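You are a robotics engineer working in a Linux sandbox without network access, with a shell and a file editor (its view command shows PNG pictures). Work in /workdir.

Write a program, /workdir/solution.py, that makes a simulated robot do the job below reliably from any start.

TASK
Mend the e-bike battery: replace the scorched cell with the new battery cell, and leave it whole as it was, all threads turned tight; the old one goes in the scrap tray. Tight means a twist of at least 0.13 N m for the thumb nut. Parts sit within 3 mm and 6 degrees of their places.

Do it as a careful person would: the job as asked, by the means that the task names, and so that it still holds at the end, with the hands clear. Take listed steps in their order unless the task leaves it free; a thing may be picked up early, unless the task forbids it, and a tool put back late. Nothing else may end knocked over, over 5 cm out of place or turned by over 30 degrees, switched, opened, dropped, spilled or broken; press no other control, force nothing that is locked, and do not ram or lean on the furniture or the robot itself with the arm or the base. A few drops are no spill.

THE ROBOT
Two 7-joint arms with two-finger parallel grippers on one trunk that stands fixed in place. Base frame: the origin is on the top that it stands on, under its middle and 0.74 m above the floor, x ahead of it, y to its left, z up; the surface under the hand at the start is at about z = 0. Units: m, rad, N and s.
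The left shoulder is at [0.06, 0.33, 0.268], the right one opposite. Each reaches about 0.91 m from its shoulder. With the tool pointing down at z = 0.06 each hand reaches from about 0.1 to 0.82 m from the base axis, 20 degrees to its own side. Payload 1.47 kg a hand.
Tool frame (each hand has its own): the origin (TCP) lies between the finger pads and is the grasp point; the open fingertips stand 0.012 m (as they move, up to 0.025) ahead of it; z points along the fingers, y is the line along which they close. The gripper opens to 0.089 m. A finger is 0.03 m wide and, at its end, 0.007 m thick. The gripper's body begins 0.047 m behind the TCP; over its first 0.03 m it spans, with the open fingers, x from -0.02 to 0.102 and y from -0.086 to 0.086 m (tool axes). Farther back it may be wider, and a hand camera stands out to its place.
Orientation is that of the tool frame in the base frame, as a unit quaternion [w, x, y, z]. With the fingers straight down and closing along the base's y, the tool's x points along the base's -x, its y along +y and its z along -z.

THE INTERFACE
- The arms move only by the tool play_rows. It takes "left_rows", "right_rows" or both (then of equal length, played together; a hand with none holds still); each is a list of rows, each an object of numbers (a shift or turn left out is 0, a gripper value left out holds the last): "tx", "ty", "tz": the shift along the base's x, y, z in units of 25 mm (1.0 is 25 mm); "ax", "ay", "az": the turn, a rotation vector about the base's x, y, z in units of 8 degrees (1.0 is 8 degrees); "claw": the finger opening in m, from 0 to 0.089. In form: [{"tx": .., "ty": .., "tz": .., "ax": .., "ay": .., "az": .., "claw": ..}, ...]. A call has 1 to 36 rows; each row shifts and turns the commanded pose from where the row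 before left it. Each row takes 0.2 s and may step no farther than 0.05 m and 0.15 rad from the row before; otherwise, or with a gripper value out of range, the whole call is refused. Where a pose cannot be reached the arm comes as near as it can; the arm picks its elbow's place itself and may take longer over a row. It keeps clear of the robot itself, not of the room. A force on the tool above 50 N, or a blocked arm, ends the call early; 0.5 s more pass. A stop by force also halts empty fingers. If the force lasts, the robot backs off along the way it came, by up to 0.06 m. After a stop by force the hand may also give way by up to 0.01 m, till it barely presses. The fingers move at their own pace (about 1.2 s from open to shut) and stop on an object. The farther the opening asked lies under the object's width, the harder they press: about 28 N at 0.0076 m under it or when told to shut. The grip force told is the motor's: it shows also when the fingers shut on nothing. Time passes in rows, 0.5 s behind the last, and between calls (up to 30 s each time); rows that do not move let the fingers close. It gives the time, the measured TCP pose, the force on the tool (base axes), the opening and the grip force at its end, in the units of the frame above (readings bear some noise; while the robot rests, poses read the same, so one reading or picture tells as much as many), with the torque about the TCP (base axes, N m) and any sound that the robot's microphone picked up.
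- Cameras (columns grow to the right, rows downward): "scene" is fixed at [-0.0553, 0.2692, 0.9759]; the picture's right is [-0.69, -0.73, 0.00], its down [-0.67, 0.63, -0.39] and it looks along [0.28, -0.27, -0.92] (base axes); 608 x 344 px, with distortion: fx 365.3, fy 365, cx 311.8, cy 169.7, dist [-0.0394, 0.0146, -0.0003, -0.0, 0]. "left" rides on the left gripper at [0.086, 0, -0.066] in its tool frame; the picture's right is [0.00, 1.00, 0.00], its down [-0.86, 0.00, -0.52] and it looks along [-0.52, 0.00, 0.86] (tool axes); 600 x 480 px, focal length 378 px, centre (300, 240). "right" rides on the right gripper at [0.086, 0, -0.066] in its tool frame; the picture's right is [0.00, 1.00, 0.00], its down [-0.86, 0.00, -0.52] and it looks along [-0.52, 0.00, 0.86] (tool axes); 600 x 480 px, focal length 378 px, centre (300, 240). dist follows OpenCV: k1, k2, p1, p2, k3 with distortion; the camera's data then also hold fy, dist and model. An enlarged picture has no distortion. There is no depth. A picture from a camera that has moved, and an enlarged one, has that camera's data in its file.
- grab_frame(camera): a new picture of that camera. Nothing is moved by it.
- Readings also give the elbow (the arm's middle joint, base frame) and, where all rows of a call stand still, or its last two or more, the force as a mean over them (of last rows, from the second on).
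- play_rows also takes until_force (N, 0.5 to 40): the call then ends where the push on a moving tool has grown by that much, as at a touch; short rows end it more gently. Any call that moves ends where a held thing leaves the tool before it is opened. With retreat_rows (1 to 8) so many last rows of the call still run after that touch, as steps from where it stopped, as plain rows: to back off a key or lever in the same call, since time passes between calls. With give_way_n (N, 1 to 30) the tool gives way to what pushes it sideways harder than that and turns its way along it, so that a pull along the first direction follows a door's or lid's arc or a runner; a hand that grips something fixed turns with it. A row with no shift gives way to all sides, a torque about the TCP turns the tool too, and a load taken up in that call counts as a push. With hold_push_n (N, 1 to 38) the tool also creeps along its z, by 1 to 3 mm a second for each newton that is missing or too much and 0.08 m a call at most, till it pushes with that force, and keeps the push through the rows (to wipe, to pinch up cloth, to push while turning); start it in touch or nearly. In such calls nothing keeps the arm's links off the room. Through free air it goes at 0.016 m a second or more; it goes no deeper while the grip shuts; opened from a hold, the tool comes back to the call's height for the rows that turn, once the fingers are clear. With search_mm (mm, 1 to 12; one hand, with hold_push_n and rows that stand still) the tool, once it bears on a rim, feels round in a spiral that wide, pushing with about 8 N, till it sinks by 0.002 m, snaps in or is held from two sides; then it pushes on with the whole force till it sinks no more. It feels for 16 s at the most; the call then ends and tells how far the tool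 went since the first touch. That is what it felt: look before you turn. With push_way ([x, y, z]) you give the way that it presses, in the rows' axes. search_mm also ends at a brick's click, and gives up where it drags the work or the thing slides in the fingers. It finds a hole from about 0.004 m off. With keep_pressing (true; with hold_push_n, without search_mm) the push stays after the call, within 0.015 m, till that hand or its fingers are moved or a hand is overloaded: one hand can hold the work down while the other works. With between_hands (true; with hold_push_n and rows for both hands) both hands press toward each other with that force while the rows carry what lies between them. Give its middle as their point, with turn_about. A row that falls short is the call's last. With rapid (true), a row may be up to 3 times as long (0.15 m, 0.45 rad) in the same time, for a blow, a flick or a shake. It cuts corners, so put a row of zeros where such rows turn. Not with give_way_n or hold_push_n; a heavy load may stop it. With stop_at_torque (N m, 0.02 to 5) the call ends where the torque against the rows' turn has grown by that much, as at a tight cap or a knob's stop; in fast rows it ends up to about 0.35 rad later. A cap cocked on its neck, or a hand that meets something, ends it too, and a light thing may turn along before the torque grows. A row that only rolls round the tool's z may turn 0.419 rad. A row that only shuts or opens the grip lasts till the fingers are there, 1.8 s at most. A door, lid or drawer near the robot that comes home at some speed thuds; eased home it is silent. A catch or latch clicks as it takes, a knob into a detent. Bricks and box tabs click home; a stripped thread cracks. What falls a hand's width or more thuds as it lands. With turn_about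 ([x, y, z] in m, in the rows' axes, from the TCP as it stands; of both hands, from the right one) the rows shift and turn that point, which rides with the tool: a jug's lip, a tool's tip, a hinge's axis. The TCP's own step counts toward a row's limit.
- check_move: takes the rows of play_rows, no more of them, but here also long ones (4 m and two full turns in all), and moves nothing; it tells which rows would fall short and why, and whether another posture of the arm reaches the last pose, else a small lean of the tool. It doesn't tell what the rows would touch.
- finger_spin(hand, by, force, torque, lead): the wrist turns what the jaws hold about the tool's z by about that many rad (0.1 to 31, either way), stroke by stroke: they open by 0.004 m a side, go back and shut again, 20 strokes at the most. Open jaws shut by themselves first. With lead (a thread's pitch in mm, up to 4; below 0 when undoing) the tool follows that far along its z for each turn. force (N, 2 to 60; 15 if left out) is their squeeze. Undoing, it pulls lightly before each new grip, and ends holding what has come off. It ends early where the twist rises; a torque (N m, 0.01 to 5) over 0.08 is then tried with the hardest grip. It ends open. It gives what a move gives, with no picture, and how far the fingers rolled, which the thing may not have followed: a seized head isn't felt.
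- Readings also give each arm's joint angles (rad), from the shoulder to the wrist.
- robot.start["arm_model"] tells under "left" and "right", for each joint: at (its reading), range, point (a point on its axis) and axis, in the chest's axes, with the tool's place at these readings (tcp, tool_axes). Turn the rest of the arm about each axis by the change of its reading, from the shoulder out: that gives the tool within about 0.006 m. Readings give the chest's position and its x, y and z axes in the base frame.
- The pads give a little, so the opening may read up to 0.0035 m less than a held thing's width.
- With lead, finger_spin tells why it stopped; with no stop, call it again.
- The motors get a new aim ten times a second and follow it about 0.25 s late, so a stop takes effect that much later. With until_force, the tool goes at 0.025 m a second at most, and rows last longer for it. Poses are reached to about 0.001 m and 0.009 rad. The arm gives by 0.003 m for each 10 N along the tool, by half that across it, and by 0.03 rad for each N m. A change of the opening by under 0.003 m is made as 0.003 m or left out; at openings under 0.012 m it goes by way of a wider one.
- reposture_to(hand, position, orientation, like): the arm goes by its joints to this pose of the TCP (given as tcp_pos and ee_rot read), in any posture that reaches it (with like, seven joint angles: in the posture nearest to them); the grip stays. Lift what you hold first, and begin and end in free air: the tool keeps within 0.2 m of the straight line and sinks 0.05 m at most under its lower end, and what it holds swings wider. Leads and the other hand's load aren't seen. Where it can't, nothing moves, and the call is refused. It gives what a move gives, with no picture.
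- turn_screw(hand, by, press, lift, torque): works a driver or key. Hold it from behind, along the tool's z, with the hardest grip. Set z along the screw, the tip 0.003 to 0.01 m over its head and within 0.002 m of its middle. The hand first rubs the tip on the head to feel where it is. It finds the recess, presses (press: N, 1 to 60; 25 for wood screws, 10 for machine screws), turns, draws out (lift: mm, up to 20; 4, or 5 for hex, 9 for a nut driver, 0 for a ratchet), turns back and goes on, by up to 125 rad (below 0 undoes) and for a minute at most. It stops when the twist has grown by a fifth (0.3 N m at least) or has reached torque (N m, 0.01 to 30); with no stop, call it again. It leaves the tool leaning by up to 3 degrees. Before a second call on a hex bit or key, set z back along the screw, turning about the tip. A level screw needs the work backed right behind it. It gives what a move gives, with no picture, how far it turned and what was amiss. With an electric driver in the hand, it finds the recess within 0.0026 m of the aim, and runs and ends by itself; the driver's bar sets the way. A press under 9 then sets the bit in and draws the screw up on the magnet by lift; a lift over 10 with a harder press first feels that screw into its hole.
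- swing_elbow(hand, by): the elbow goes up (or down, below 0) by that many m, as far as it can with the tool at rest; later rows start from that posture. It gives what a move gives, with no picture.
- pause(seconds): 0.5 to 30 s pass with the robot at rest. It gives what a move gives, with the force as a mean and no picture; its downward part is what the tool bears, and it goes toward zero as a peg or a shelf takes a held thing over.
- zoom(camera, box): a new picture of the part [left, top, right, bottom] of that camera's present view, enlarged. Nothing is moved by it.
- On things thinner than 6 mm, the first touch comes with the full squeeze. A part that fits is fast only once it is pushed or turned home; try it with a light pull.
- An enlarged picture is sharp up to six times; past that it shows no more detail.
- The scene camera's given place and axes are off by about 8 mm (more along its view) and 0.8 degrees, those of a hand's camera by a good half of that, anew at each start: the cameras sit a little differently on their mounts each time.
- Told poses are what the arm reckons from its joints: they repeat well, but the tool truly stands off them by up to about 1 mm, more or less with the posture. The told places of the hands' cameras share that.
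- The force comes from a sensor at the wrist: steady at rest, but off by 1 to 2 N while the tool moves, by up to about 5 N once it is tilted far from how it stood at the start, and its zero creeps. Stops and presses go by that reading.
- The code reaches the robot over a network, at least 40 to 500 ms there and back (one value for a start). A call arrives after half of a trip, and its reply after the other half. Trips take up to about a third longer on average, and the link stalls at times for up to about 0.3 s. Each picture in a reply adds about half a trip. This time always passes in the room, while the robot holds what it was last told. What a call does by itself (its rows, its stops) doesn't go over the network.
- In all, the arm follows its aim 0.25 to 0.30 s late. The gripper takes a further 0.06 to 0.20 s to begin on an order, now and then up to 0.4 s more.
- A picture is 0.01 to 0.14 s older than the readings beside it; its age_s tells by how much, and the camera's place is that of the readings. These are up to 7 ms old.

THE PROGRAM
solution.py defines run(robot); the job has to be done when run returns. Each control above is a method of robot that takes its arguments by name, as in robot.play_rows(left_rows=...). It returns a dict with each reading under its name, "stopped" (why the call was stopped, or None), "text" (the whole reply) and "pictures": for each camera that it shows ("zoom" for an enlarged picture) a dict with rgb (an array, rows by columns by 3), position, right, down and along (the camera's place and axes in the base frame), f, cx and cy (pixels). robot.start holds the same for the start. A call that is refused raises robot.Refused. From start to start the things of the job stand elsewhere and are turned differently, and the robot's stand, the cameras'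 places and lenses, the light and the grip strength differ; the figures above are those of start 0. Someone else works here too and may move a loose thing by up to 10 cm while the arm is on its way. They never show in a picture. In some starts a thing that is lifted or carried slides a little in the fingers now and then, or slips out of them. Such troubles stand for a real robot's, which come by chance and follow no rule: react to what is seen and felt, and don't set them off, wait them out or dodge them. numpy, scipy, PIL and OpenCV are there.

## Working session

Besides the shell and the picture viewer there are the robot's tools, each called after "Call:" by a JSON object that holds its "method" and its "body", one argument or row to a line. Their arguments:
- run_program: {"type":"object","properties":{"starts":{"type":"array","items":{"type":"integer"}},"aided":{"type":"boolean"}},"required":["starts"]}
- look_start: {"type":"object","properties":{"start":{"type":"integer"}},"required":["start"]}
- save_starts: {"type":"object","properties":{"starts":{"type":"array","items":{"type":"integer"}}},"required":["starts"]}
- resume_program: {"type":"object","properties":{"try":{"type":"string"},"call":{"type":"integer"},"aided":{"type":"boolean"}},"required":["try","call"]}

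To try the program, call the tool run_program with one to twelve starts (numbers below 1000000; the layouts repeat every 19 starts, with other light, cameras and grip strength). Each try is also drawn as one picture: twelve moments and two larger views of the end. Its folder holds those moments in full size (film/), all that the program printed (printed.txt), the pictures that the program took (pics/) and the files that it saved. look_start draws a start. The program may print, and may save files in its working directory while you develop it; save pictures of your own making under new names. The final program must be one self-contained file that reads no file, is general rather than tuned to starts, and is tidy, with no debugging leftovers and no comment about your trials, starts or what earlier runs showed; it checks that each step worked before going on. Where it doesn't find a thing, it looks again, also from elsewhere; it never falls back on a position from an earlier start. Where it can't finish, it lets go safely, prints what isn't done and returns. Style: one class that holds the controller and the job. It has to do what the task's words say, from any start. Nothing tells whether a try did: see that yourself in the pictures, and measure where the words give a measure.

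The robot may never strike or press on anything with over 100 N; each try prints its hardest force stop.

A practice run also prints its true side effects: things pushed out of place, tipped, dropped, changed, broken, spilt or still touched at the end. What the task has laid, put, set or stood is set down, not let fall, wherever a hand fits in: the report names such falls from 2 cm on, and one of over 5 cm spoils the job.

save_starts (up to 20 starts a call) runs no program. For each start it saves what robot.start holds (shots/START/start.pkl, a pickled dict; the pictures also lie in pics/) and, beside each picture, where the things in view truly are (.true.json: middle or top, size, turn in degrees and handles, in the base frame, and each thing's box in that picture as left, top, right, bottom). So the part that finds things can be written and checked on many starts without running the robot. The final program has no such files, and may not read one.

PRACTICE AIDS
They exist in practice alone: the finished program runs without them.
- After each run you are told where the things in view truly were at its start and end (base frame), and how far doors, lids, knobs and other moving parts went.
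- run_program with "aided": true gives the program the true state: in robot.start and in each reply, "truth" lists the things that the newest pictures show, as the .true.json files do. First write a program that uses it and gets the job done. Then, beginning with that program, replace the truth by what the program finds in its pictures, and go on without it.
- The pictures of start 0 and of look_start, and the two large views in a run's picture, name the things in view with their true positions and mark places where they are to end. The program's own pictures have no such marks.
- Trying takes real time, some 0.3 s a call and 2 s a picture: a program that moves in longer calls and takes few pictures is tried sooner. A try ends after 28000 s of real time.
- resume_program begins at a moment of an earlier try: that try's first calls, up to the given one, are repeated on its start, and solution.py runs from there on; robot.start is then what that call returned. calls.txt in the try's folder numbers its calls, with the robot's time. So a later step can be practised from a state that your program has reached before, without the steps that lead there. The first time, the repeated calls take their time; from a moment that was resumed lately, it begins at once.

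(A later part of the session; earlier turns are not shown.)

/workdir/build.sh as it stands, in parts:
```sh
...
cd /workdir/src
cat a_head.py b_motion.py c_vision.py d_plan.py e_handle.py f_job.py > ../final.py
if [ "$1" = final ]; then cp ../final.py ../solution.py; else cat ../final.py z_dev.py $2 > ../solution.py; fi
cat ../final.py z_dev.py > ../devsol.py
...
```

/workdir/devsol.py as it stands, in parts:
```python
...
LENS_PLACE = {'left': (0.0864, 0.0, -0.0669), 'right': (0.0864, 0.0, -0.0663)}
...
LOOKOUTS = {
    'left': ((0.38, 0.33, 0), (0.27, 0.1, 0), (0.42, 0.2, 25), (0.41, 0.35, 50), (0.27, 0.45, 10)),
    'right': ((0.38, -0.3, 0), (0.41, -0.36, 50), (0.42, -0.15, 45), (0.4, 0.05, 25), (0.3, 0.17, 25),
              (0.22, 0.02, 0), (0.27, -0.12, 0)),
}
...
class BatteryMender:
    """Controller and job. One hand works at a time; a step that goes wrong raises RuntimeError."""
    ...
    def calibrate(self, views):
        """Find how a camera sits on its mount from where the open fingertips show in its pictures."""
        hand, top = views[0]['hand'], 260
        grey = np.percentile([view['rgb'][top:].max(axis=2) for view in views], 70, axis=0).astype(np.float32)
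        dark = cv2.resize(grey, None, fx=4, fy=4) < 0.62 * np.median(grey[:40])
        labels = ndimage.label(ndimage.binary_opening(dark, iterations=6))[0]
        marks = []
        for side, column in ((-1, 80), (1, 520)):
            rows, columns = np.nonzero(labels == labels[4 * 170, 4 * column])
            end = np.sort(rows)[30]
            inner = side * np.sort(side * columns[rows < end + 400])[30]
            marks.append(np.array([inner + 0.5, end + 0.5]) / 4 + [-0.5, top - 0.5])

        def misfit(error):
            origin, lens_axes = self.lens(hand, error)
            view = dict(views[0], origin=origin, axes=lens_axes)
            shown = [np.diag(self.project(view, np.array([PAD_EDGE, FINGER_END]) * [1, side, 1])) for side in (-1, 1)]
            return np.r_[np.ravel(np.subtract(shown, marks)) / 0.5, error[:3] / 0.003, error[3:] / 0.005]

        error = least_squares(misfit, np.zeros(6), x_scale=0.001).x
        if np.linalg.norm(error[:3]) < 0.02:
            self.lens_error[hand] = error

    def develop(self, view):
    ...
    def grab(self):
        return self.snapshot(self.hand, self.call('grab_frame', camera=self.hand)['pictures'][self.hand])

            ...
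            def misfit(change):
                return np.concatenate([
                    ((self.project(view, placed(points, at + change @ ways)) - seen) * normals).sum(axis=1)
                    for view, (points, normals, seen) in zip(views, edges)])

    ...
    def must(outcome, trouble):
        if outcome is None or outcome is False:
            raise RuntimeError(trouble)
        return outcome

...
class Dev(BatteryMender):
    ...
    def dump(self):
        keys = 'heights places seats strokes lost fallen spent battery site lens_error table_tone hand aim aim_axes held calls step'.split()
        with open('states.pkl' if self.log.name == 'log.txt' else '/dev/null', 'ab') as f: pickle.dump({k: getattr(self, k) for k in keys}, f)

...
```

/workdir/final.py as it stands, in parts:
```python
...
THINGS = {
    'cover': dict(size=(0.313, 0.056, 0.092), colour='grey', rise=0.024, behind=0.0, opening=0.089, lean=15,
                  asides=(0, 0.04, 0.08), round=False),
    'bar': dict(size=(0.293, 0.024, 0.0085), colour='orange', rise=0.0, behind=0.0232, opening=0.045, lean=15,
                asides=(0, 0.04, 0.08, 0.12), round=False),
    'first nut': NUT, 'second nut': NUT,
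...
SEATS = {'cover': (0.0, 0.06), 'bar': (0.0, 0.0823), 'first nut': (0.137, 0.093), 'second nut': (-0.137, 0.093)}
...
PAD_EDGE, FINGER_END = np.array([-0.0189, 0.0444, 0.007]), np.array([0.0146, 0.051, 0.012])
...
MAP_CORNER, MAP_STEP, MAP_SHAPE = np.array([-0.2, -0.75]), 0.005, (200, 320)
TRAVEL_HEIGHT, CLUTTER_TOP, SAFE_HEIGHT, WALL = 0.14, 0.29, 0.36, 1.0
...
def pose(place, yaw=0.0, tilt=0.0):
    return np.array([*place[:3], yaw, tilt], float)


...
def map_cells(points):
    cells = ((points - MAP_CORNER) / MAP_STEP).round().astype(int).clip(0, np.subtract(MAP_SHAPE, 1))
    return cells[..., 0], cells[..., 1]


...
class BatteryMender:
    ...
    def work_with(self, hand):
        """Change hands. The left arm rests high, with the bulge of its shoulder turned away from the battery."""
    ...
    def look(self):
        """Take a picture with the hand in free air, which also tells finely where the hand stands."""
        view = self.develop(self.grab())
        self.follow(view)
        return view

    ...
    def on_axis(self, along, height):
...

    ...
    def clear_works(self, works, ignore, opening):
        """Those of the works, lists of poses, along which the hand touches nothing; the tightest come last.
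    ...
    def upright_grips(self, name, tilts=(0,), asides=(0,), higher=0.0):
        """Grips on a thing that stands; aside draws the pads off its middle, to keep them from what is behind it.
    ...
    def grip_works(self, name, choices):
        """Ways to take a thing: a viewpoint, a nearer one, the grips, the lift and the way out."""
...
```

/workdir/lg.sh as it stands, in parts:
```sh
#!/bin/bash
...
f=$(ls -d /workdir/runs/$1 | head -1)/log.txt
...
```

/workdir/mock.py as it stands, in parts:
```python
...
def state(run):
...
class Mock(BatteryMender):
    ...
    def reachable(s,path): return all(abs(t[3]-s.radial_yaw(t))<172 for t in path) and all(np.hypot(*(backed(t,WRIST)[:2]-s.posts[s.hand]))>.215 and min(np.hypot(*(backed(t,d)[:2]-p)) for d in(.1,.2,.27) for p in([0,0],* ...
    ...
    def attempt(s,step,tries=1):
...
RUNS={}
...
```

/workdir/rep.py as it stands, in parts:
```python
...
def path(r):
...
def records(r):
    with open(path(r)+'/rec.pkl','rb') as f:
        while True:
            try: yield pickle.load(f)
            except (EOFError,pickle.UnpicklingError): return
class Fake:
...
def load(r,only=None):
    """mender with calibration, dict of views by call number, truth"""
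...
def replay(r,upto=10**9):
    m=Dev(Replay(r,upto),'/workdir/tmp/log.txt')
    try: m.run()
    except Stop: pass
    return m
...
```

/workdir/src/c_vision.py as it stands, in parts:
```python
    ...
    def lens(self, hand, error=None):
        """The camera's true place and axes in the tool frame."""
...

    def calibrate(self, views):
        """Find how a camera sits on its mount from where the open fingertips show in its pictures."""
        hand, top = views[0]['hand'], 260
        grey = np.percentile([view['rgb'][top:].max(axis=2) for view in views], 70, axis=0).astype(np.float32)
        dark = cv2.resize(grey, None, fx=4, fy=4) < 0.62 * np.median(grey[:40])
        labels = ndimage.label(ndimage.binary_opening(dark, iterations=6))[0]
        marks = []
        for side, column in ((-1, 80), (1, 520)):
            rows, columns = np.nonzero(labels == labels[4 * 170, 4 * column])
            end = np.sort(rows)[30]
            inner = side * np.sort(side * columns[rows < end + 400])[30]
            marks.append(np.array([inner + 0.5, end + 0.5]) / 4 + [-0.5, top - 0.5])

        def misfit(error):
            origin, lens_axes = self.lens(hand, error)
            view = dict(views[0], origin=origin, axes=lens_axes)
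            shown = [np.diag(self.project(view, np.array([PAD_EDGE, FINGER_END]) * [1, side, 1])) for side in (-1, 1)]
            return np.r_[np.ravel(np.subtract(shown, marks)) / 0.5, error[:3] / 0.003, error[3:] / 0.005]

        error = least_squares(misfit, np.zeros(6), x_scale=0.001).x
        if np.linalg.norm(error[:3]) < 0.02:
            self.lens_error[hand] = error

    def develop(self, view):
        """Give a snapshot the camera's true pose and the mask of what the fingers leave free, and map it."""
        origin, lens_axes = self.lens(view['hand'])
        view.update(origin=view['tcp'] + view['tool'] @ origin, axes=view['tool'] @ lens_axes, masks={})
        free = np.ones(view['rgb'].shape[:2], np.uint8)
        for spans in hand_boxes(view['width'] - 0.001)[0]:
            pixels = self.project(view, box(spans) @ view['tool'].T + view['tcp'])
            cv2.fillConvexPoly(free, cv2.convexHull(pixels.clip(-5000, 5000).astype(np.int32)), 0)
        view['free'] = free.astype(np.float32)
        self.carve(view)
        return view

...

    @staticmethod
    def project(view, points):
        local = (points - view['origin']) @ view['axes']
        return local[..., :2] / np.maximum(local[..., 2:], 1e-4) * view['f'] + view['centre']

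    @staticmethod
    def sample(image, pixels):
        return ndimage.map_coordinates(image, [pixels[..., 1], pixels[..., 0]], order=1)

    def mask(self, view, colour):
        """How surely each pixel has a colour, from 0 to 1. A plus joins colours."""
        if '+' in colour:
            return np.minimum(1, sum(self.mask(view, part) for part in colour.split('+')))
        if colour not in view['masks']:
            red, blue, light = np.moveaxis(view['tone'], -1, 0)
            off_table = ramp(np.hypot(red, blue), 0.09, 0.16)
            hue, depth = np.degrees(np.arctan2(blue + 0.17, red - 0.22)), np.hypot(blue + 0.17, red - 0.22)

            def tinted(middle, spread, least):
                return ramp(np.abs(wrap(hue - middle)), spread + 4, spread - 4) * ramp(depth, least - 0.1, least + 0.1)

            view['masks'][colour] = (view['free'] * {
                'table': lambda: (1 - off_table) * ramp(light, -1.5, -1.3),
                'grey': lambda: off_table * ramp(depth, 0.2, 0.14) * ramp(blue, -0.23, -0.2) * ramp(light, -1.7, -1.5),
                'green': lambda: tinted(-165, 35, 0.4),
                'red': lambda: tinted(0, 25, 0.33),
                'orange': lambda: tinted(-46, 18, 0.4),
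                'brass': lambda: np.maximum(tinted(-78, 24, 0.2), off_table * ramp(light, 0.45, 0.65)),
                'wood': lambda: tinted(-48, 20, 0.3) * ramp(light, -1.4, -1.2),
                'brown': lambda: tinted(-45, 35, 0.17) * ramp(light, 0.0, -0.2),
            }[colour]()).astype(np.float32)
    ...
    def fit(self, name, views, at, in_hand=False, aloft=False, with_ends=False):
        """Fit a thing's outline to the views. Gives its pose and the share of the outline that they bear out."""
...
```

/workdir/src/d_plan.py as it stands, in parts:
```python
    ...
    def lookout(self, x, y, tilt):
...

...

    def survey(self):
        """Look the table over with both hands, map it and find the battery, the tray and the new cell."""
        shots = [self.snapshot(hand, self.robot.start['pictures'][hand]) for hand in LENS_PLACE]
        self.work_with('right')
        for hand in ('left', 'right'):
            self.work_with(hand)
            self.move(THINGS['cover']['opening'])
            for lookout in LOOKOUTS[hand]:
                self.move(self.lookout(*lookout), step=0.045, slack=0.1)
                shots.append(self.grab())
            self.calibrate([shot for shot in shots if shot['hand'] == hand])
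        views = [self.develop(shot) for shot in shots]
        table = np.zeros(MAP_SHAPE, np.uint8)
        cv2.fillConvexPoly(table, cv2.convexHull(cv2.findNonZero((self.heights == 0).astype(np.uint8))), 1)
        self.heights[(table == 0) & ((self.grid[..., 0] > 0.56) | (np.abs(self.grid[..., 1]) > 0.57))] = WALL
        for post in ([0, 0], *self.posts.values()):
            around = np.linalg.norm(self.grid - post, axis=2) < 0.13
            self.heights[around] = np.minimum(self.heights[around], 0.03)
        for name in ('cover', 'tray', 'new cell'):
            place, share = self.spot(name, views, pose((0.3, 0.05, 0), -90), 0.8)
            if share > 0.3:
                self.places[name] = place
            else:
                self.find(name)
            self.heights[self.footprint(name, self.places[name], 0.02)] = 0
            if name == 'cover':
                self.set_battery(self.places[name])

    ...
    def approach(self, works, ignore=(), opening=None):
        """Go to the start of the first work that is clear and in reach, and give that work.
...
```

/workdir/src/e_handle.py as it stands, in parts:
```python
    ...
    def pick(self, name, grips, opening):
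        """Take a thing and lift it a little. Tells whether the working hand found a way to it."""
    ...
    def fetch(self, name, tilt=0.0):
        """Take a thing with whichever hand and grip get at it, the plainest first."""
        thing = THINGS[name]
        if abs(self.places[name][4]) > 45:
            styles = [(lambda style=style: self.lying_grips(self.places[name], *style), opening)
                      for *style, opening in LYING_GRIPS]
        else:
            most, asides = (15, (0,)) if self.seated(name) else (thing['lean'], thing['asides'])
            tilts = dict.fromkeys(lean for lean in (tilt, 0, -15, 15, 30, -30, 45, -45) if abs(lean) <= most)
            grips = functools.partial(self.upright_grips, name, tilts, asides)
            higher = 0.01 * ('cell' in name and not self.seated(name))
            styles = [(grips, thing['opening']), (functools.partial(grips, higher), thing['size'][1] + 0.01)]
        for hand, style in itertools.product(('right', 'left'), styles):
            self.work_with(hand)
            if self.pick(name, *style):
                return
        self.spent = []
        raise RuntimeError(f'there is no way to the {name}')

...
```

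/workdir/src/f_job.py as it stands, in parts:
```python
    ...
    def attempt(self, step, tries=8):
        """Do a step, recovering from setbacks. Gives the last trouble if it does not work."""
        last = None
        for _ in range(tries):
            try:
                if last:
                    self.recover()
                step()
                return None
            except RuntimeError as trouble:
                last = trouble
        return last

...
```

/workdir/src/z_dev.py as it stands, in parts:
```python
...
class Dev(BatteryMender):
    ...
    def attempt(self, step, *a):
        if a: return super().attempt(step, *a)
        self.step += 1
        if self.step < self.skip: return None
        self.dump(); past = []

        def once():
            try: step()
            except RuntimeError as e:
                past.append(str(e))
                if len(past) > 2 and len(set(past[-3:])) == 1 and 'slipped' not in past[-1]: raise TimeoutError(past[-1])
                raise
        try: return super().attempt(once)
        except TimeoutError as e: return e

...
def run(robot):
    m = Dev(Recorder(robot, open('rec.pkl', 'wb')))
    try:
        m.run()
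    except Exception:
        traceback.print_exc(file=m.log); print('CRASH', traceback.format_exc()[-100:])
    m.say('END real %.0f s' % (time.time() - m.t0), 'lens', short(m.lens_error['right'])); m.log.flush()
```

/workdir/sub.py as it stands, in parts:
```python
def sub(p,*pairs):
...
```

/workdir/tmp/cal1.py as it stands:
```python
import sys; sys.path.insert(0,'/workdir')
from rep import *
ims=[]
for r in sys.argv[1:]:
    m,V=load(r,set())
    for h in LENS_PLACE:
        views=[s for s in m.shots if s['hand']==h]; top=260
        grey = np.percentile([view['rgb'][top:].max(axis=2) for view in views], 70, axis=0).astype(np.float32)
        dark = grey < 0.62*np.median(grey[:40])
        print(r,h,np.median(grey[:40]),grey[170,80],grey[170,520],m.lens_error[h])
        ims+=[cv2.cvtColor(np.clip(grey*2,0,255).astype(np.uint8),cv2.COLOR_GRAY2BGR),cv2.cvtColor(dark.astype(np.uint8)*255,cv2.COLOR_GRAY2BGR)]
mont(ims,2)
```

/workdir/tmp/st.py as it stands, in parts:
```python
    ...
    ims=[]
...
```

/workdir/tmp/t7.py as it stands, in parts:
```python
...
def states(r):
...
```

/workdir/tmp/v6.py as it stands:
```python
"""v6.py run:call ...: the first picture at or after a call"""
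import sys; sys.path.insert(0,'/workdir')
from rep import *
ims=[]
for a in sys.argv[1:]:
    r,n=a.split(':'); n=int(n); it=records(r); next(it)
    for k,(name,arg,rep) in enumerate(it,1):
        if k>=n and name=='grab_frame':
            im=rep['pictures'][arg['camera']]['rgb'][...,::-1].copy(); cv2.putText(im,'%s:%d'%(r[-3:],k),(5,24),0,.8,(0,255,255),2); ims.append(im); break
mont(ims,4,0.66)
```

View /workdir/tmp/a.png

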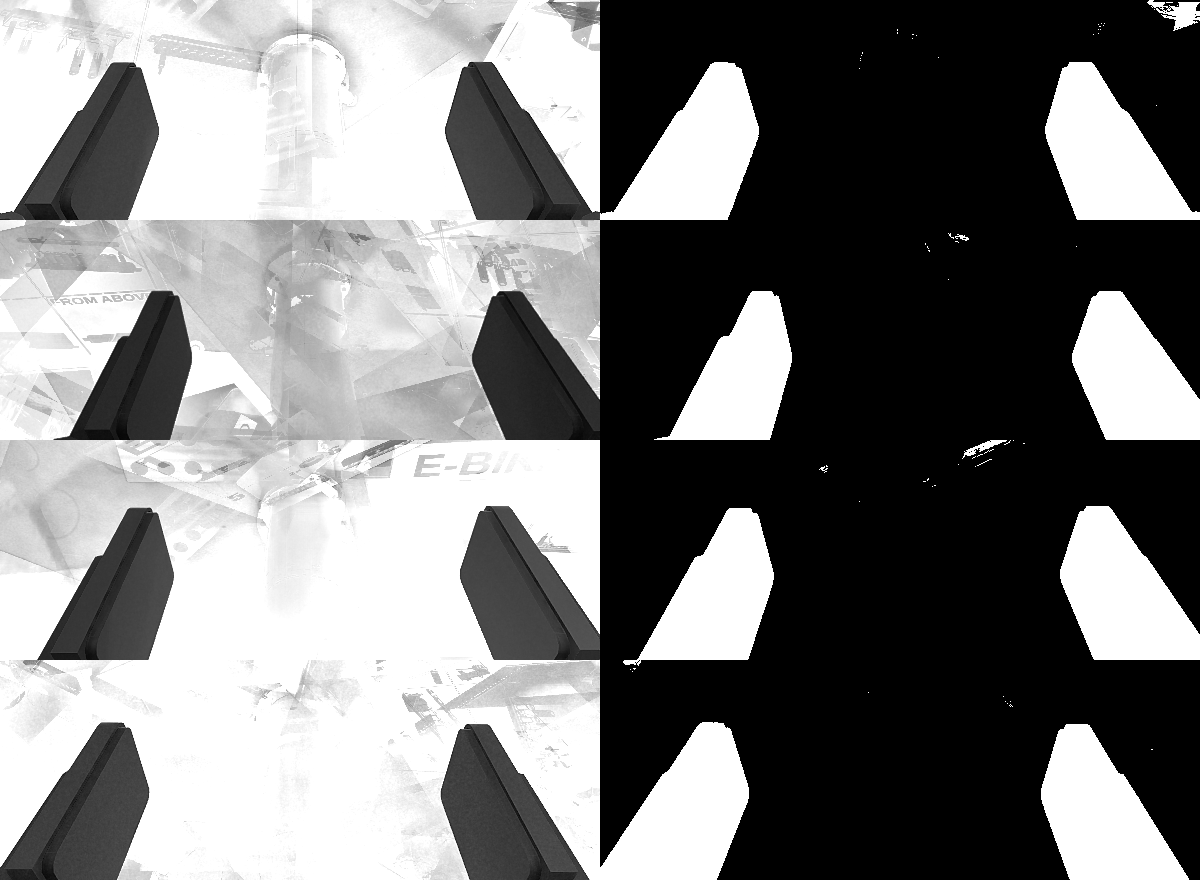

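```bash
cd /workdir; cat > tmp/e33.py <<'E'
from sub import sub
sub('c_vision.py','''        for side, column in ((-1, 80), (1, 520)):
            rows, columns = np.nonzero(labels == labels[4 * 170, 4 * column])
''','''        for side, half in zip((-1, 1), np.hsplit(labels[len(labels) // 2:], 2)):
            rows, columns = np.nonzero(labels == 1 + np.bincount(half.ravel(), minlength=2)[1:].argmax())
            self.must(len(rows) > 1000, f'the {hand} fingers do not show in their camera')
''','''        if np.linalg.norm(error[:3]) < 0.02:
            self.lens_error[hand] = error
''','''        self.must(bool(np.linalg.norm(misfit(error)[:4]) < 12), f'the {hand} fingers do not show as they should')
        self.lens_error[hand] = error
''')
E
PYTHONPATH=. python tmp/e33.py; ./build.sh; cat > tmp/cal2.py <<'E'
import sys; sys.path.insert(0,'/workdir')
from rep import *
import devsol,re
res=[]
_ls=devsol.least_squares
def ls(f,*a,**k):
    r=_ls(f,*a,**k); res.append(np.linalg.norm(r.fun[:4])); return r
devsol.least_squares=ls
seen=set()
for d in sorted(glob.glob('/workdir/runs/0[3-9]*'))[::-1]:
    s=d.split('start')[1]
    if s in seen or not os.path.exists(d+'/rec.pkl'): continue
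    try:
        it=records(d); S=next(it); m=BatteryMender(Fake(S)); shots={h:[dict(hand=h,rgb=S['pictures'][h]['rgb'],f=S['pictures'][h]['f'],centre=np.array([S['pictures'][h]['cx'],S['pictures'][h]['cy']])-.5)] for h in LENS_PLACE}
    except KeyError: continue
    seen.add(s)
    for name,a,rep in it:
        if name=='grab_frame':
            h=a['camera']
            if len(shots[h])<=len(LOOKOUTS[h]): shots[h].append(dict(rgb=rep['pictures'][h]['rgb']))
            if len(shots['right'])>len(LOOKOUTS['right']): break
    out=[]
    for h in LENS_PLACE:
        try: m.calibrate(shots[h]); out.append('%s res %.1f'%((m.lens_error[h]*1e3).round(1)[:3],res[-1]))
        except Exception as e: out.append(repr(e))
    old=re.findall(r'lens \[(.*)\]',open(d+'/log.txt').read())
    diff=np.abs(np.array(old[0].split(),float)-m.lens_error['right']).max() if old else -1
    if diff>2e-4 or max(res[-2:])>2.5 or 'Error' in str(out): print(d[-12:],*out,'diff %.4f'%diff,flush=True)
print(len(seen),np.percentile(res,[50,90,99,100]))
E
python tmp/cal2.py
```

```text
1549 final.py
054_start295 [-0.6 -1.9  0.6] res 0.1 [-9.6 -4.6 -2.5] res 0.2 diff 0.0096
053_start287 [ 1.   7.9 10. ] res 3.8 [0.1 1.4 4.1] res 0.3 diff 0.0000
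89 [0.2914 0.5625 0.8117 3.8336]
```

```bash
cd /workdir; python tmp/cal1.py 053_start287
```

```text
053_start287 left 127.0 33.5 37.5 [ 0.001   0.0079  0.01   -0.0018  0.0078  0.0549]
053_start287 right 161.5 40.9 35.9 [ 0.0001  0.0014  0.0041  0.0002 -0.0007 -0.0039]
```

View /workdir/tmp/a.png

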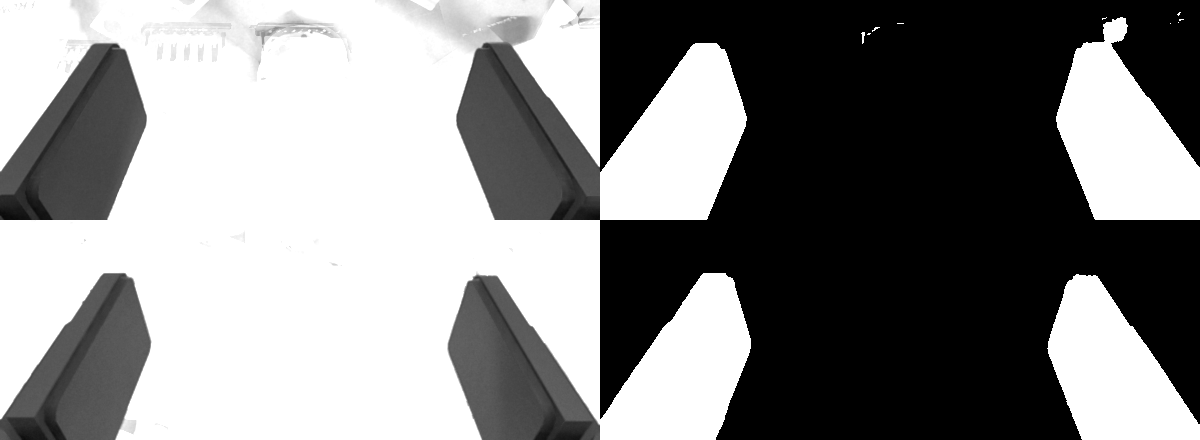

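```bash
cd /workdir; cat > tmp/e34.py <<'E'
import re
s=open('src/c_vision.py').read()
a=s.index('    def calibrate(self, views):'); b=s.index('    def develop(self, view):')
s=s[:a]+'''    @staticmethod
    def finger_marks(dark):
        """For the largest dark patch in each half of a mask, its innermost column and its top row."""
        labels = ndimage.label(ndimage.binary_opening(dark, iterations=6))[0]
        for side, half in zip((-1, 1), np.hsplit(labels[len(labels) // 2:], 2)):
            rows, columns = np.nonzero(labels == 1 + np.bincount(half.ravel(), minlength=2)[1:].argmax())
            end = np.sort(rows)[30]
            yield side * np.sort(side * columns[rows < end + 400])[30], end

    def calibrate(self, views):
        """Find how a camera sits on its mount from where the open fingertips show in its pictures."""
        hand, top = views[0]['hand'], 260
        grey = np.percentile([view['rgb'][top:].max(axis=2) for view in views], 70, axis=0).astype(np.float32)
        grey = cv2.resize(grey, None, fx=4, fy=4) / np.median(grey[:40])

        def misfit(error, marks):
            origin, lens_axes = self.lens(hand, error)
            view = dict(views[0], origin=origin, axes=lens_axes)
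            shown = [np.diag(self.project(view, np.array([PAD_EDGE, FINGER_END]) * [1, side, 1])) for side in (-1, 1)]
            return np.r_[np.ravel(shown - marks) / 0.5, error[:3] / 0.003, error[3:] / 0.005]

        fits = []
        for darkness in (0.62, 0.55, 0.48, 0.41):
            marks = np.add(list(self.finger_marks(grey < darkness)), 0.5) / 4 + [-0.5, top - 0.5]
            fits.append(least_squares(misfit, np.zeros(6), x_scale=0.001, args=(marks,)))
            if np.linalg.norm(fits[-1].fun[:4]) < 1:
                break
        self.lens_error[hand] = min(fits, key=lambda fit: np.linalg.norm(fit.fun[:4])).x

'''+s[b:]
open('src/c_vision.py','w').write(s)
E
python tmp/e34.py; ./build.sh; sed -i 's/max(res\[-2:\])>2.5/max(res[-3:])>0.9/' tmp/cal2.py; python tmp/cal2.py
```

```text
1554 final.py
054_start295 [-0.6 -1.9  0.6] res 0.1 [-9.6 -4.6 -2.5] res 0.2 diff 0.0096
053_start287 [-0.3  4.8  9.6] res 0.3 [0.1 1.4 4.1] res 0.3 diff 0.0000
89 [0.2923 0.5622 0.8112 3.8336]
```

```bash
cd /workdir; cat > tmp/e35.py <<'E'
from sub import sub
sub('f_job.py','''            except RuntimeError as trouble:
                last = trouble
''','''            except (RuntimeError, ArithmeticError, LookupError, ValueError) as trouble:
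                last = trouble
''')
sub('z_dev.py','''                raise
        try: return super().attempt(once)''','''                raise
            except Exception:
                traceback.print_exc(file=self.log); raise
        try: return super().attempt(once)''')
E
PYTHONPATH=. python tmp/e35.py; ./build.sh; cat > tmp/gap.py <<'E'
import sys; sys.path.insert(0,'/workdir')
from mock import *
import json
def leaf(k):
    T=json.load(open(glob.glob(f'/workdir/shots/{k}/pics/*scene*.true.json')[0])); T=T['things'] if isinstance(T,dict) else T
    L=[t for t in T if 'leaflet' in t['name']][0]; l=np.array(L['centre'][:2]); a=np.radians(L['yaw']); u=np.array([np.cos(a),np.sin(a)]); n=np.array([u[1],-u[0]]); n*=-np.sign(n[0]); return l,u,n
def can(m,name):
    thing=THINGS[name]; m.aim=pose((.3,0,.3),-180)
    for hand in('right','left'):
        m.hand=hand
        for w in m.clear_works(m.grip_works(name,m.upright_grips(name,(0,-15,15,30,-30),thing['asides'])),(name,),0.03):
            if m.reachable(w): return True
    return False
for k in map(int,sys.argv[1:]):
    m=Mock(state(RUNS[k])); l,u,n=leaf(k); m.places.pop('cover'); m.places['bar']=m.on_axis(*SEATS['bar']); m.places.pop('new cell')
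    rel=m.grid-l; a,b=rel@u,rel@n; old=m.heights.copy()
    tent=np.where((abs(a)<.215)&(abs(b)<.102),np.minimum(.265*(1-(abs(b)-.005)/.0965),.27),0); near=(abs(a)<.26)&(abs(b)<.14)&(old<WALL)&(m.grid[...,0]>m.battery[0]+.04)
    line='%2d'%k
    for dy in(-.1,0,.1):
        t=(m.battery[1]+dy-(l+n*.0965)[1])/u[1]
        if abs(t)>.21: line+=' |'+' '*26; continue
        foot=l+n*.0965+u*t; line+=' | gap %.3f '%(foot[0]-m.battery[0])
        for H in(old,np.where(near,tent,old)):
            m.heights=H; r=''
            for d in(.012,.02,.03,.04,.05,.06,.08):
                p=pose((*(foot+n*d),.006)); m.places['first nut']=p
                r+='.' if p[0]-m.battery[0]<.038 else 'Y' if can(m,'first nut') else '-'
            line+=r+' '
    print(line,flush=True)
E
(timeout 550 python tmp/gap.py 0 1 2 3 4 5 6 7 8 > tmp/g1.txt & timeout 550 python tmp/gap.py 9 10 11 12 13 14 15 16 17 18 > tmp/g2.txt; wait); cat tmp/g1.txt tmp/g2.txt
```

```text
1554 final.py
 0 | gap 0.116 -----Y. --Y-YY.  | gap 0.136 --YYYYY --YYYYY  | gap 0.155 --YYYYY YYYYYYY 
 1 | gap 0.196 -YYYYYY YYYYYYY  | gap 0.214 --YYYYY YYYYYYY  | gap 0.231 --YYYYY YYYYYYY 
 2 | gap 0.145 --YYYYY -YYYYYY  | gap 0.125 ------- --YYYYY  | gap 0.106 ------. ----YY. 
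 3 |                           | gap 0.091 -----.. -----..  | gap 0.090 -----.. -----.. 
 4 | gap 0.182 YYYYYYY YYYYYYY  | gap 0.185 -YYYYYY YYYYYYY  | gap 0.189 YYYYYYY YYYYYYY 
 5 | gap 0.253 -YYYYYY YYYYYYY  | gap 0.219 --YYYYY YYYYYYY  | gap 0.184 --YYYYY YYYYYYY 
 6 | gap 0.160 -YYYYYY YYYYYYY  | gap 0.191 YYYYYYY YYYYYYY  | gap 0.221 -YYYYYY YYYYYYY 
 7 | gap 0.193 YYYYYYY YYYYYYY  | gap 0.162 YYYYYYY YYYYYYY  | gap 0.131 --YYYYY -YYYYYY 
 8 | gap 0.109 ------. ----YY.  | gap 0.112 ------. ----YY.  | gap 0.116 --Y---. --YYYY. 
 9 | gap 0.096 ------. -Y----.  | gap 0.060 --..... --.....  |                          
10 | gap 0.122 ------- --YYYY-  | gap 0.124 ------- --YYYY-  | gap 0.125 --YY--- --YYYYY 
11 | gap 0.172 -YYYYYY YYYYYYY  | gap 0.161 -YYYYYY YYYYYYY  | gap 0.151 -YYYYYY YYYYYYY 
12 | gap 0.185 -YYYYYY YYYYYYY  | gap 0.205 -YYYYYY YYYYYYY  | gap 0.224 YYYYYYY YYYYYYY 
13 | gap 0.184 -YYYYYY YYYYYYY  | gap 0.170 -YYYYYY -YYYYYY  | gap 0.156 --YYYYY YYYYYYY 
14 | gap 0.209 --YYYY- YYYYYY-  | gap 0.227 --YYYY- -YYYYY-  | gap 0.245 -YYYYYY YYYYYYY 
15 | gap 0.179 -YYYYYY YYYYYYY  | gap 0.158 --YYYYY YYYYYYY  | gap 0.136 --YYYYY --YYYYY 
16 | gap 0.173 -YYYYYY YYYYYYY  | gap 0.146 --YYYYY YYYYYYY  | gap 0.119 ------- --YYYYY 
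17 | gap 0.201 -YYYYYY YYYYYYY  | gap 0.219 -YYYYYY YYYYYYY  | gap 0.236 -YYYYYY YYYYYYY 
18 | gap 0.222 -YYYYYY YYYYYYY  | gap 0.227 -YYYYYY YYYYYYY  | gap 0.232 -YYYYYY YYYYYYY 
```

```bash
cd /workdir; cat > tmp/e36.py <<'E'
from sub import sub
sub('d_plan.py','''    def survey(self):
''','''    def peer_at(self, place):
        """Map more finely what hems a place in, from above and behind the nearest tall thing."""
        tall = self.grid[self.heights > 0.15] - place[:2]
        way = tall[np.linalg.norm(tall, axis=1).argmin()]
        for out in (0.1, 0.13, 0.16, 0.19):
            spot = place[:2] + out * way / max(np.linalg.norm(way), MAP_STEP)
            if self.approach([self.lookout(*spot, tilt)] for tilt in (0, 15, 30)):
                self.look()

    def survey(self):
''')
sub('e_handle.py','''        for hand, style in itertools.product(('right', 'left'), styles):
            self.work_with(hand)
            if self.pick(name, *style):
                return
''','''        for hand in ('right', 'left'):
            self.work_with(hand)
            if any(self.pick(name, *style) for style in styles):
                return
            self.peer_at(self.places[name])
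''')
E
PYTHONPATH=. python tmp/e36.py; cat > src/y_peer.py <<'E'


def peering(self):
    self.survey(); self.dump()
    xs = np.arange(self.battery[0] + 0.04, 0.6, 0.005)
    x = xs[np.argmax(self.heights[map_cells(np.c_[xs, np.full(len(xs), self.battery[1])])] > 0.03)]
    self.peer_at(pose((x - 0.02, self.battery[1], 0.006))); self.dump()


Dev.run = peering
E
./build.sh dev y_peer.py
```

```text
1564 final.py
```

Call:
{"method": "run_program", "body": {
  "starts": [295,287,301,305],
  "aided": true
}}

```text
start 295: the program ran to its end; ended at 77 s after 47 calls; force stops 0; side effects: none; picture: runs/055_start295/film.png
truly, at the start (base frame, m): battery cell middle [0.211, 0.025, 0.035], turned 41.0 degrees; battery cover middle [0.275, 0.03, 0.06], turned -90.0 degrees; pack scrap top [0.146, -0.098, 0.004], turned 10.0 degrees; battery leaflet middle [0.495, -0.024, 0.133], turned -91.0 degrees; cell block middle [0.275, 0.36, 0.011], turned -90.0 degrees; scrap tray middle [0.146, -0.098, 0.013], turned 10.0 degrees
truly, at the end (base frame, m): battery cell middle [0.211, 0.025, 0.035], turned 41.0 degrees; battery cover middle [0.275, 0.03, 0.06], turned -90.0 degrees; pack scrap top [0.146, -0.098, 0.004], turned 10.0 degrees; battery leaflet middle [0.495, -0.024, 0.133], turned -91.0 degrees

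start 287: the program ran to its end; ended at 73 s after 46 calls; force stops 0; side effects: none; picture: runs/055_start287/film.png
truly, at the start (base frame, m): battery cell middle [0.12, -0.036, 0.035], turned -122.0 degrees; battery cover middle [0.275, 0.03, 0.06], turned -90.0 degrees; pack scrap top [0.164, -0.206, 0.004], turned -72.0 degrees; battery leaflet middle [0.512, -0.03, 0.133], turned -79.0 degrees; scrap tray middle [0.164, -0.206, 0.013], turned -72.0 degrees; cell block middle [0.275, 0.36, 0.011], turned -90.0 degrees
truly, at the end (base frame, m): battery cell middle [0.12, -0.036, 0.035], turned -122.0 degrees; battery cover middle [0.275, 0.03, 0.06], turned -90.0 degrees; pack scrap top [0.164, -0.206, 0.004], turned -72.0 degrees; battery leaflet middle [0.512, -0.03, 0.133], turned -79.0 degrees

start 301: the program ran to its end; ended at 79 s after 47 calls; force stops 0; side effects: none; picture: runs/055_start301/film.png
truly, at the start (base frame, m): battery cell middle [0.178, 0.048, 0.035], turned 148.0 degrees; battery cover middle [0.275, 0.03, 0.06], turned -90.0 degrees; pack scrap top [0.157, -0.16, 0.004], turned -65.0 degrees; battery leaflet middle [0.52, 0.039, 0.133], turned -75.0 degrees; scrap tray middle [0.157, -0.16, 0.013], turned -65.0 degrees; cell block middle [0.275, 0.36, 0.011], turned -90.0 degrees
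truly, at the end (base frame, m): battery cell middle [0.178, 0.048, 0.035], turned 148.0 degrees; battery cover middle [0.275, 0.03, 0.06], turned -90.0 degrees; pack scrap top [0.157, -0.16, 0.004], turned -65.0 degrees; battery leaflet middle [0.52, 0.039, 0.133], turned -75.0 degrees

start 305: the program ran to its end; ended at 68 s after 44 calls; force stops 0; side effects: none; picture: runs/055_start305/film.png
truly, at the start (base frame, m): battery cell middle [0.413, 0.312, 0.035], turned 170.0 degrees; battery cover middle [0.275, 0.03, 0.06], turned -90.0 degrees; pack scrap top [0.148, -0.179, 0.004], turned -97.0 degrees; battery leaflet middle [0.585, 0.021, 0.133], turned -100.0 degrees; cell block middle [0.275, 0.36, 0.011], turned -90.0 degrees; scrap tray middle [0.148, -0.179, 0.013], turned -97.0 degrees
truly, at the end (base frame, m): battery cell middle [0.413, 0.312, 0.035], turned 170.0 degrees; battery cover middle [0.275, 0.03, 0.06], turned -90.0 degrees; pack scrap top [0.148, -0.179, 0.004], turned -97.0 degrees; battery leaflet middle [0.585, 0.021, 0.133], turned -100.0 degrees
```

```bash
cd /workdir; cat > tmp/gap2.py <<'E'
import sys; sys.path.insert(0,'/workdir'); a_=sys.argv[1:]; sys.argv=sys.argv[:1]
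exec(open('/workdir/tmp/gap.py').read())
for d in a_:
    k=int(d.split('start')[1])%19; sts=[]
    with open(path(d)+'/states.pkl','rb') as f:
        for _ in range(2): sts.append(pickle.load(f))
    m=Mock(state(RUNS[k])); l,u,n=leaf(k); m.places.pop('cover'); m.places['bar']=m.on_axis(*SEATS['bar']); m.places.pop('new cell')
    t=(m.battery[1]-(l+n*.0965)[1])/u[1]; foot=l+n*.0965+u*t
    ds=np.arange(.015,-.08,-.005); print(d); print('true ',np.maximum(-ds*.265/.0965*1e3,0).round().astype(int))
    for st in sts:
        m.heights=st['heights']; r=''
        for dd in(.012,.02,.03,.04,.05,.06,.08):
            p=pose((*(foot+n*dd),.006)); m.places['first nut']=p
            r+='.' if p[0]-m.battery[0]<.038 else 'Y' if can(m,'first nut') else '-'
        print('map  ',(m.heights[map_cells(foot+np.outer(ds,n))]*1e3).round().astype(int),r)
E
python tmp/gap2.py 055_start295 055_start287 055_start301 055_start305; ./lg.sh 055_start295 33 60 | head -20
```

```text
055_start295
true  [  0   0   0   0  14  27  41  55  69  82  96 110 124 137 151 165 178 192 206]
map   [  0   0   0  60  90 120 150 180 210 240 270 280 290 290 290 290 290 290 290] -------
map   [  0   0   0  30  40  40  50  60  70  80  90 100 100 110 120 130 140 150 160] --YYYY-
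055_start287
true  [  0   0   0   0  14  27  41  55  69  82  96 110 124 137 151 165 178 192 206]
map   [  0   0   0   0  50  80 110 130 150 180 200 230 250 290 290 290 290 290 290] -------
map   [  0   0   0   0  30  40  50  60  70  80  90 100 110 110 120 130 140 150 160] --YYYYY
055_start301
true  [  0   0   0   0  14  27  41  55  69  82  96 110 124 137 151 165 178 192 206]
map   [  0   0  30  50  80  80 100 130 150 170 200 220 250 270 290 290 290 290 290] --YYYYY
map   [  0   0  20  30  40  40  50  60  70  80  90 100 110 120 130 140 140 150 160] YYYYYYY
055_start305
true  [  0   0   0   0  14  27  41  55  69  82  96 110 124 137 151 165 178 192 206]
map   [  0   0   0 290 290 290 290 290 290 290 290 290 290 290 290 290 290 290 290] --YYYYY
map   [  0   0   0  30  30  40  50  60  70  80  90 100 110 120 130 140 150 150 160] YYYYYYY
 35 47.1 < spot cover <14 views> [0.3 0.05 0. -90. 0.] 0.8 = [[0.2751 0.0291 0.06 -90.2809 0.], 0.7782] (8.3s)
 35 47.1 < spot tray <14 views> [0.3 0.05 0. -90. 0.] 0.8 = [[0.1438 -0.1011 0.013 -169.6573 0.], 0.6315] (2.1s)
 35 47.1 < spot new cell <14 views> [0.3 0.05 0. -90. 0.] 0.8 = [[0.2101 0.0223 0.035 -180. 0.], 0.5534] (5.0s)
 37 69.2 < approach = [[0.4801 0.0314 0.36 -139.2983 0.]] 
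 40 71.7 < approach = [[0.5101 0.032 0.36 -141.1879 0.]] 
 43 74.1 < approach = [[0.5401 0.0327 0.36 -142.9282 0.]] 
 46 76.5 < approach = [[0.5701 0.0334 0.36 -144.5332 0.]] 
 47 76.5 END real 78 s lens [-0.0096 -0.0046 -0.0025 0.0009 -0.0037 0.0004]
```

```bash
cd /workdir; python tmp/v6.py 055_start295:38 055_start295:41 055_start295:44 055_start295:47 055_start295:13 055_start295:15 055_start295:22 055_start295:24
```

```text
(no output)
```

View /workdir/tmp/a.png

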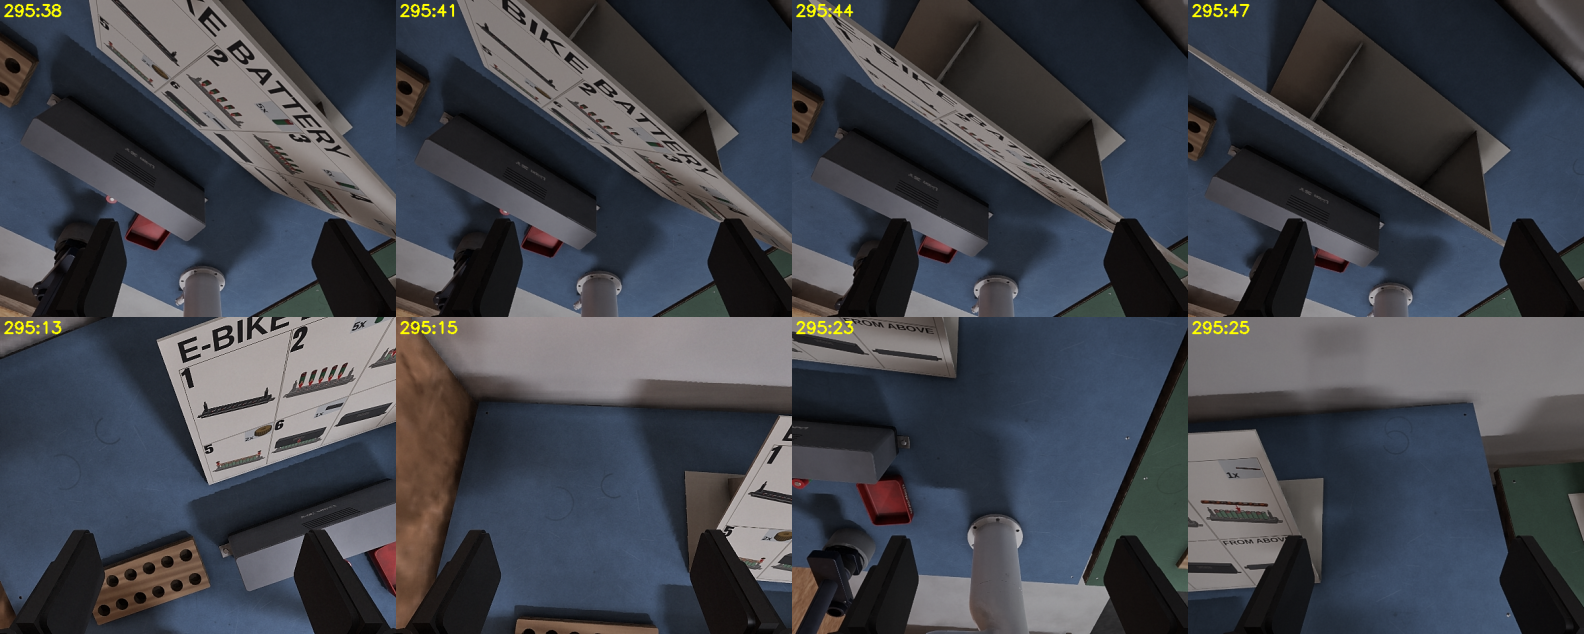

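```bash
cd /workdir; python - <<'E'
from sub import sub
sub('d_plan.py','''        for out in (0.1, 0.13, 0.16, 0.19):
            spot = place[:2] + out * way / max(np.linalg.norm(way), MAP_STEP)
''','''        for out in (0.07, 0.1, 0.13, 0.16):
            spot = place[:2] + way + out * way / max(np.linalg.norm(way), MAP_STEP)
''')
E
rm src/y_peer.py; ./build.sh; cat res.py; python res.py 053_start266 580
```

```text
1564 final.py
"""res.py RUN CALL [body.py]: solution that restores the state of a run after a call and goes on (or runs the body)"""
import sys,pickle,zlib,base64,os,importlib,glob
sys.path.insert(0,'/workdir')
run,call=sys.argv[1],int(sys.argv[2])
d=sorted(glob.glob('/workdir/runs/%s'%run))[0]
KEYS='heights places seats lost battery site lens_error table_tone hand aim aim_axes held'.split()
if os.path.exists(d+'/states.pkl'):
    st=None
    with open(d+'/states.pkl','rb') as f:
        while True:
            try: s=pickle.load(f)
            except EOFError: break
            if s['calls']<=call: st=s
    print('state at call',st['calls'],'step',st['step'])
    if st['calls']!=call: print('!!! resume at',st['calls'])
else:
    import rep,dev025
    m=dev025.Dev(rep.Replay(d,call),'/workdir/tmp/log.txt'); n=[0]; att=m.attempt
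    def attempt(step,tries=5):
        n[0]+=1; return att(step,tries)
    m.attempt=attempt
    try: m.run()
    except rep.Stop: pass
    st={k:getattr(m,k) for k in KEYS}; st.update(step=n[0]-1,calls=call); print('replayed to step',st['step'])
import numpy as np
def plain(v):
    if isinstance(v,np.ndarray): return ('A',v.dtype.str,v.shape,v.tobytes())
    if isinstance(v,np.generic): return v.item()
    if isinstance(v,dict): return {k:plain(x) for k,x in v.items()}
    if isinstance(v,list): return [plain(x) for x in v]
    return v
blob=base64.b64encode(zlib.compress(pickle.dumps(plain(st)))).decode()
body=open(sys.argv[3]).read() if sys.argv[3:] else 'm.run()\n'
open('/workdir/tmp/x.py','w').write('''
import base64, zlib
def unplain(v):
    if isinstance(v, tuple) and v[:1] == ('A',): return np.frombuffer(v[3], v[1]).reshape(v[2]).copy()
    if isinstance(v, dict): return {k: unplain(x) for k, x in v.items()}
    if isinstance(v, list): return [unplain(x) for x in v]
    return v
def run(robot):
    m = Dev(Recorder(robot, open('rec.pkl', 'wb')))
    st = unplain(pickle.loads(zlib.decompress(base64.b64decode(%r))))
    m.skip = st.pop('step'); m.__dict__.update(st); m.follow()
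    try:
%s
    except Exception:
        traceback.print_exc(file=m.log); print('CRASH', traceback.format_exc()[-300:])
    m.say('END'); m.log.flush()
'''%(blob,''.join('        '+l+'\n' for l in body.splitlines())))
os.system('cd /workdir && ./build.sh dev ../tmp/x.py')
1564 final.py
state at call 580 step 9
```

Call:
{"method": "resume_program", "body": {
  "try": "053_start266",
  "call": 580,
  "aided": true
}}

```text
start 266: the program ran to its end; ended at 1142 s after 116 calls; force stops 0; side effects: none; picture: runs/056_start266/film.png
truly, at the start (base frame, m): battery cell middle [0.003, 0.233, 0.035], turned -59.0 degrees; battery cover middle [0.225, 0.08, 0.06], turned -90.0 degrees; pack scrap top [0.175, -0.213, 0.004], turned -69.0 degrees; battery leaflet middle [0.472, 0.137, 0.133], turned -101.0 degrees; cell block middle [0.225, 0.41, 0.011], turned -90.0 degrees; scrap tray middle [0.175, -0.213, 0.013], turned -69.0 degrees
truly, at the end (base frame, m): battery cell middle [0.225, 0.188, 0.043], turned -90.0 degrees; battery cell middle [0.225, 0.164, 0.043], turned -90.0 degrees; battery cell middle [0.225, 0.14, 0.043], turned -90.0 degrees; battery cell middle [0.225, 0.116, 0.043], turned -90.0 degrees; battery cell middle [0.225, 0.092, 0.043], turned -84.0 degrees; battery cell middle [0.225, 0.068, 0.043], turned -89.0 degrees; battery cell middle [0.225, 0.044, 0.043], turned -90.0 degrees; battery cell middle [0.225, 0.02, 0.043], turned -90.0 degrees; battery cell middle [0.225, -0.004, 0.043], turned -90.0 degrees; battery cell middle [0.225, -0.028, 0.043], turned -90.0 degrees; contact rail middle [0.225, 0.081, 0.083], turned -90.0 degrees; thumb nut middle [0.328, -0.006, 0.007], turned -39.0 degrees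; thumb nut middle [0.401, -0.171, 0.007], turned 160.0 degrees; battery cover middle [0.431, -0.281, 0.046], turned -150.0 degrees; scorched cell middle [0.176, -0.211, 0.039], turned -142.0 degrees; pack scrap top [0.175, -0.213, 0.004], turned -69.0 degrees
Stopped because there is no way to the second nut. Not done: put the second nut back on; put the first nut back on; put the cover back on
```

```bash
cd /workdir; ./lg.sh 056_start266 580 640 160 | head -40; cat tmp/g1.py
```

```text
 580 1000.6 > put_on second nut
 580 1000.6 > fetch second nut 0
 580 1000.6 > pick second nut ~ 0.04
 583 1005.0 < approach = [[0.273 -0.0187 0.2073 -148.0734 0.], [0.273 -0.0187 0.1673 -148.0734 0.], [0.273 -0.0187 0.1273 -148.0734 0.], [0.273 -0.0187 0.1273 -
 584 1005.0 TRUTH contact rail [0.225, 0.081, 0.083] -90.0 0
 584 1005.0 TRUTH thumb nut [0.328, -0.006, 0.007] -39.0 0
 584 1005.0 TRUTH thumb nut [0.401, -0.171, 0.007] 160.0 0
 584 1005.0 TRUTH battery cover [0.431, -0.281, 0.046] -150.0 0
 584 1005.0 TRUTH scorched cell [0.176, -0.211, 0.039] -142.0 0
 584 1005.0 TRUTH battery leaflet [0.472, 0.137, 0.133] -101.0 0
 584 1005.0 < spot second nut [<view 584>] [0.273 -0.0187 0.1058 -179.8791 31.4234] 0.3 = [[0.3296 -0.0057 0.006 -180. 0.], 0.9545] 
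 584 1005.0 < pick = False (0.7s)
 584 1005.0 > pick second nut ~ 0.03
 585 1006.9 < pick = False 
 587 1010.7 < approach = [[0.4424 0.0518 0.36 -135.0451 0.]] 
 588 1010.7 TRUTH thumb nut [0.328, -0.006, 0.007] -39.0 0
 590 1013.1 < approach = [[0.4691 0.0654 0.36 -135.9768 0.]] 
 593 1015.4 < approach = [[0.4958 0.079 0.36 -136.819 0.]] 
 596 1017.8 < approach = [[0.5226 0.0926 0.36 -137.5838 0.]] 
 597 1017.8 TRUTH thumb nut [0.401, -0.171, 0.007] 160.0 0
 599 1023.9 > pick second nut ~ 0.04
 600 1025.6 < pick = False 
 600 1025.6 > pick second nut ~ 0.03
 601 1027.4 < pick = False (0.5s)
 603 1031.1 < approach = [[0.4649 0.0763 0.36 -212.0753 0.]] 
 604 1031.1 TRUTH thumb nut [0.328, -0.006, 0.007] -39.0 0
 604 1031.1 TRUTH thumb nut [0.401, -0.171, 0.007] 160.0 0
 606 1033.4 < approach = [[0.4905 0.0918 0.36 -208.9534 0.]] 
 607 1033.4 TRUTH thumb nut [0.328, -0.006, 0.007] -39.0 0
 607 1033.4 TRUTH thumb nut [0.401, -0.171, 0.007] 160.0 0
 609 1035.8 < approach = [[0.5162 0.1074 0.36 -206.015 0.]] 
 610 1035.8 TRUTH thumb nut [0.328, -0.006, 0.007] -39.0 0
 610 1035.8 TRUTH thumb nut [0.401, -0.171, 0.007] 160.0 0
 612 1038.2 < approach = [[0.5419 0.1229 0.36 -203.2585 0.]] 
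 613 1038.2 TRUTH thumb nut [0.328, -0.006, 0.007] -39.0 0
 613 1038.2 TRUTH thumb nut [0.401, -0.171, 0.007] 160.0 0
 613 1038.2 < fetch RAISED there is no way to the second nut
 613 1038.2 < put_on RAISED there is no way to the second nut
 613 1038.2 > recover
 616 1040.7 TRUTH thumb nut [0.328, -0.006, 0.007] -39.0 0
import sys; sys.path.insert(0,'/workdir'); sys.path.insert(0,'/workdir/tmp')
from st import *
run,call,name=sys.argv[1],int(sys.argv[2]),sys.argv[3]
m=mender(run,call); m.hand='right'; m.held=None
if len(sys.argv)>4: m.places[name]=np.array(eval(sys.argv[4]),float)
p=m.places[name]; print(p)
g=m.ground((name,),0); i,j=map_cells(p[:2])
np.set_printoptions(linewidth=250)
print((g[i-14:i+34,j-2:j+3].max(axis=1)*1000).astype(int))
for op in (0.03,):
  hull=m.hull(op)
  for tilt in range(-30,46,5):
    best=[]
    for aside in (0,0.005,0.009,0.012):
        res=[]
        for gr, in [x for x in m.upright_grips(name,(tilt or 1e-6,),(aside,))]:
            res.append((max(m.floor(backed(gr,d),hull,g)-backed(gr,d)[2] for d in (0,0.02,0.04,0.08)),round(wrap(gr[3]))))
        best.append('%.3f@%d'%min(res))
    print(tilt,best)
```

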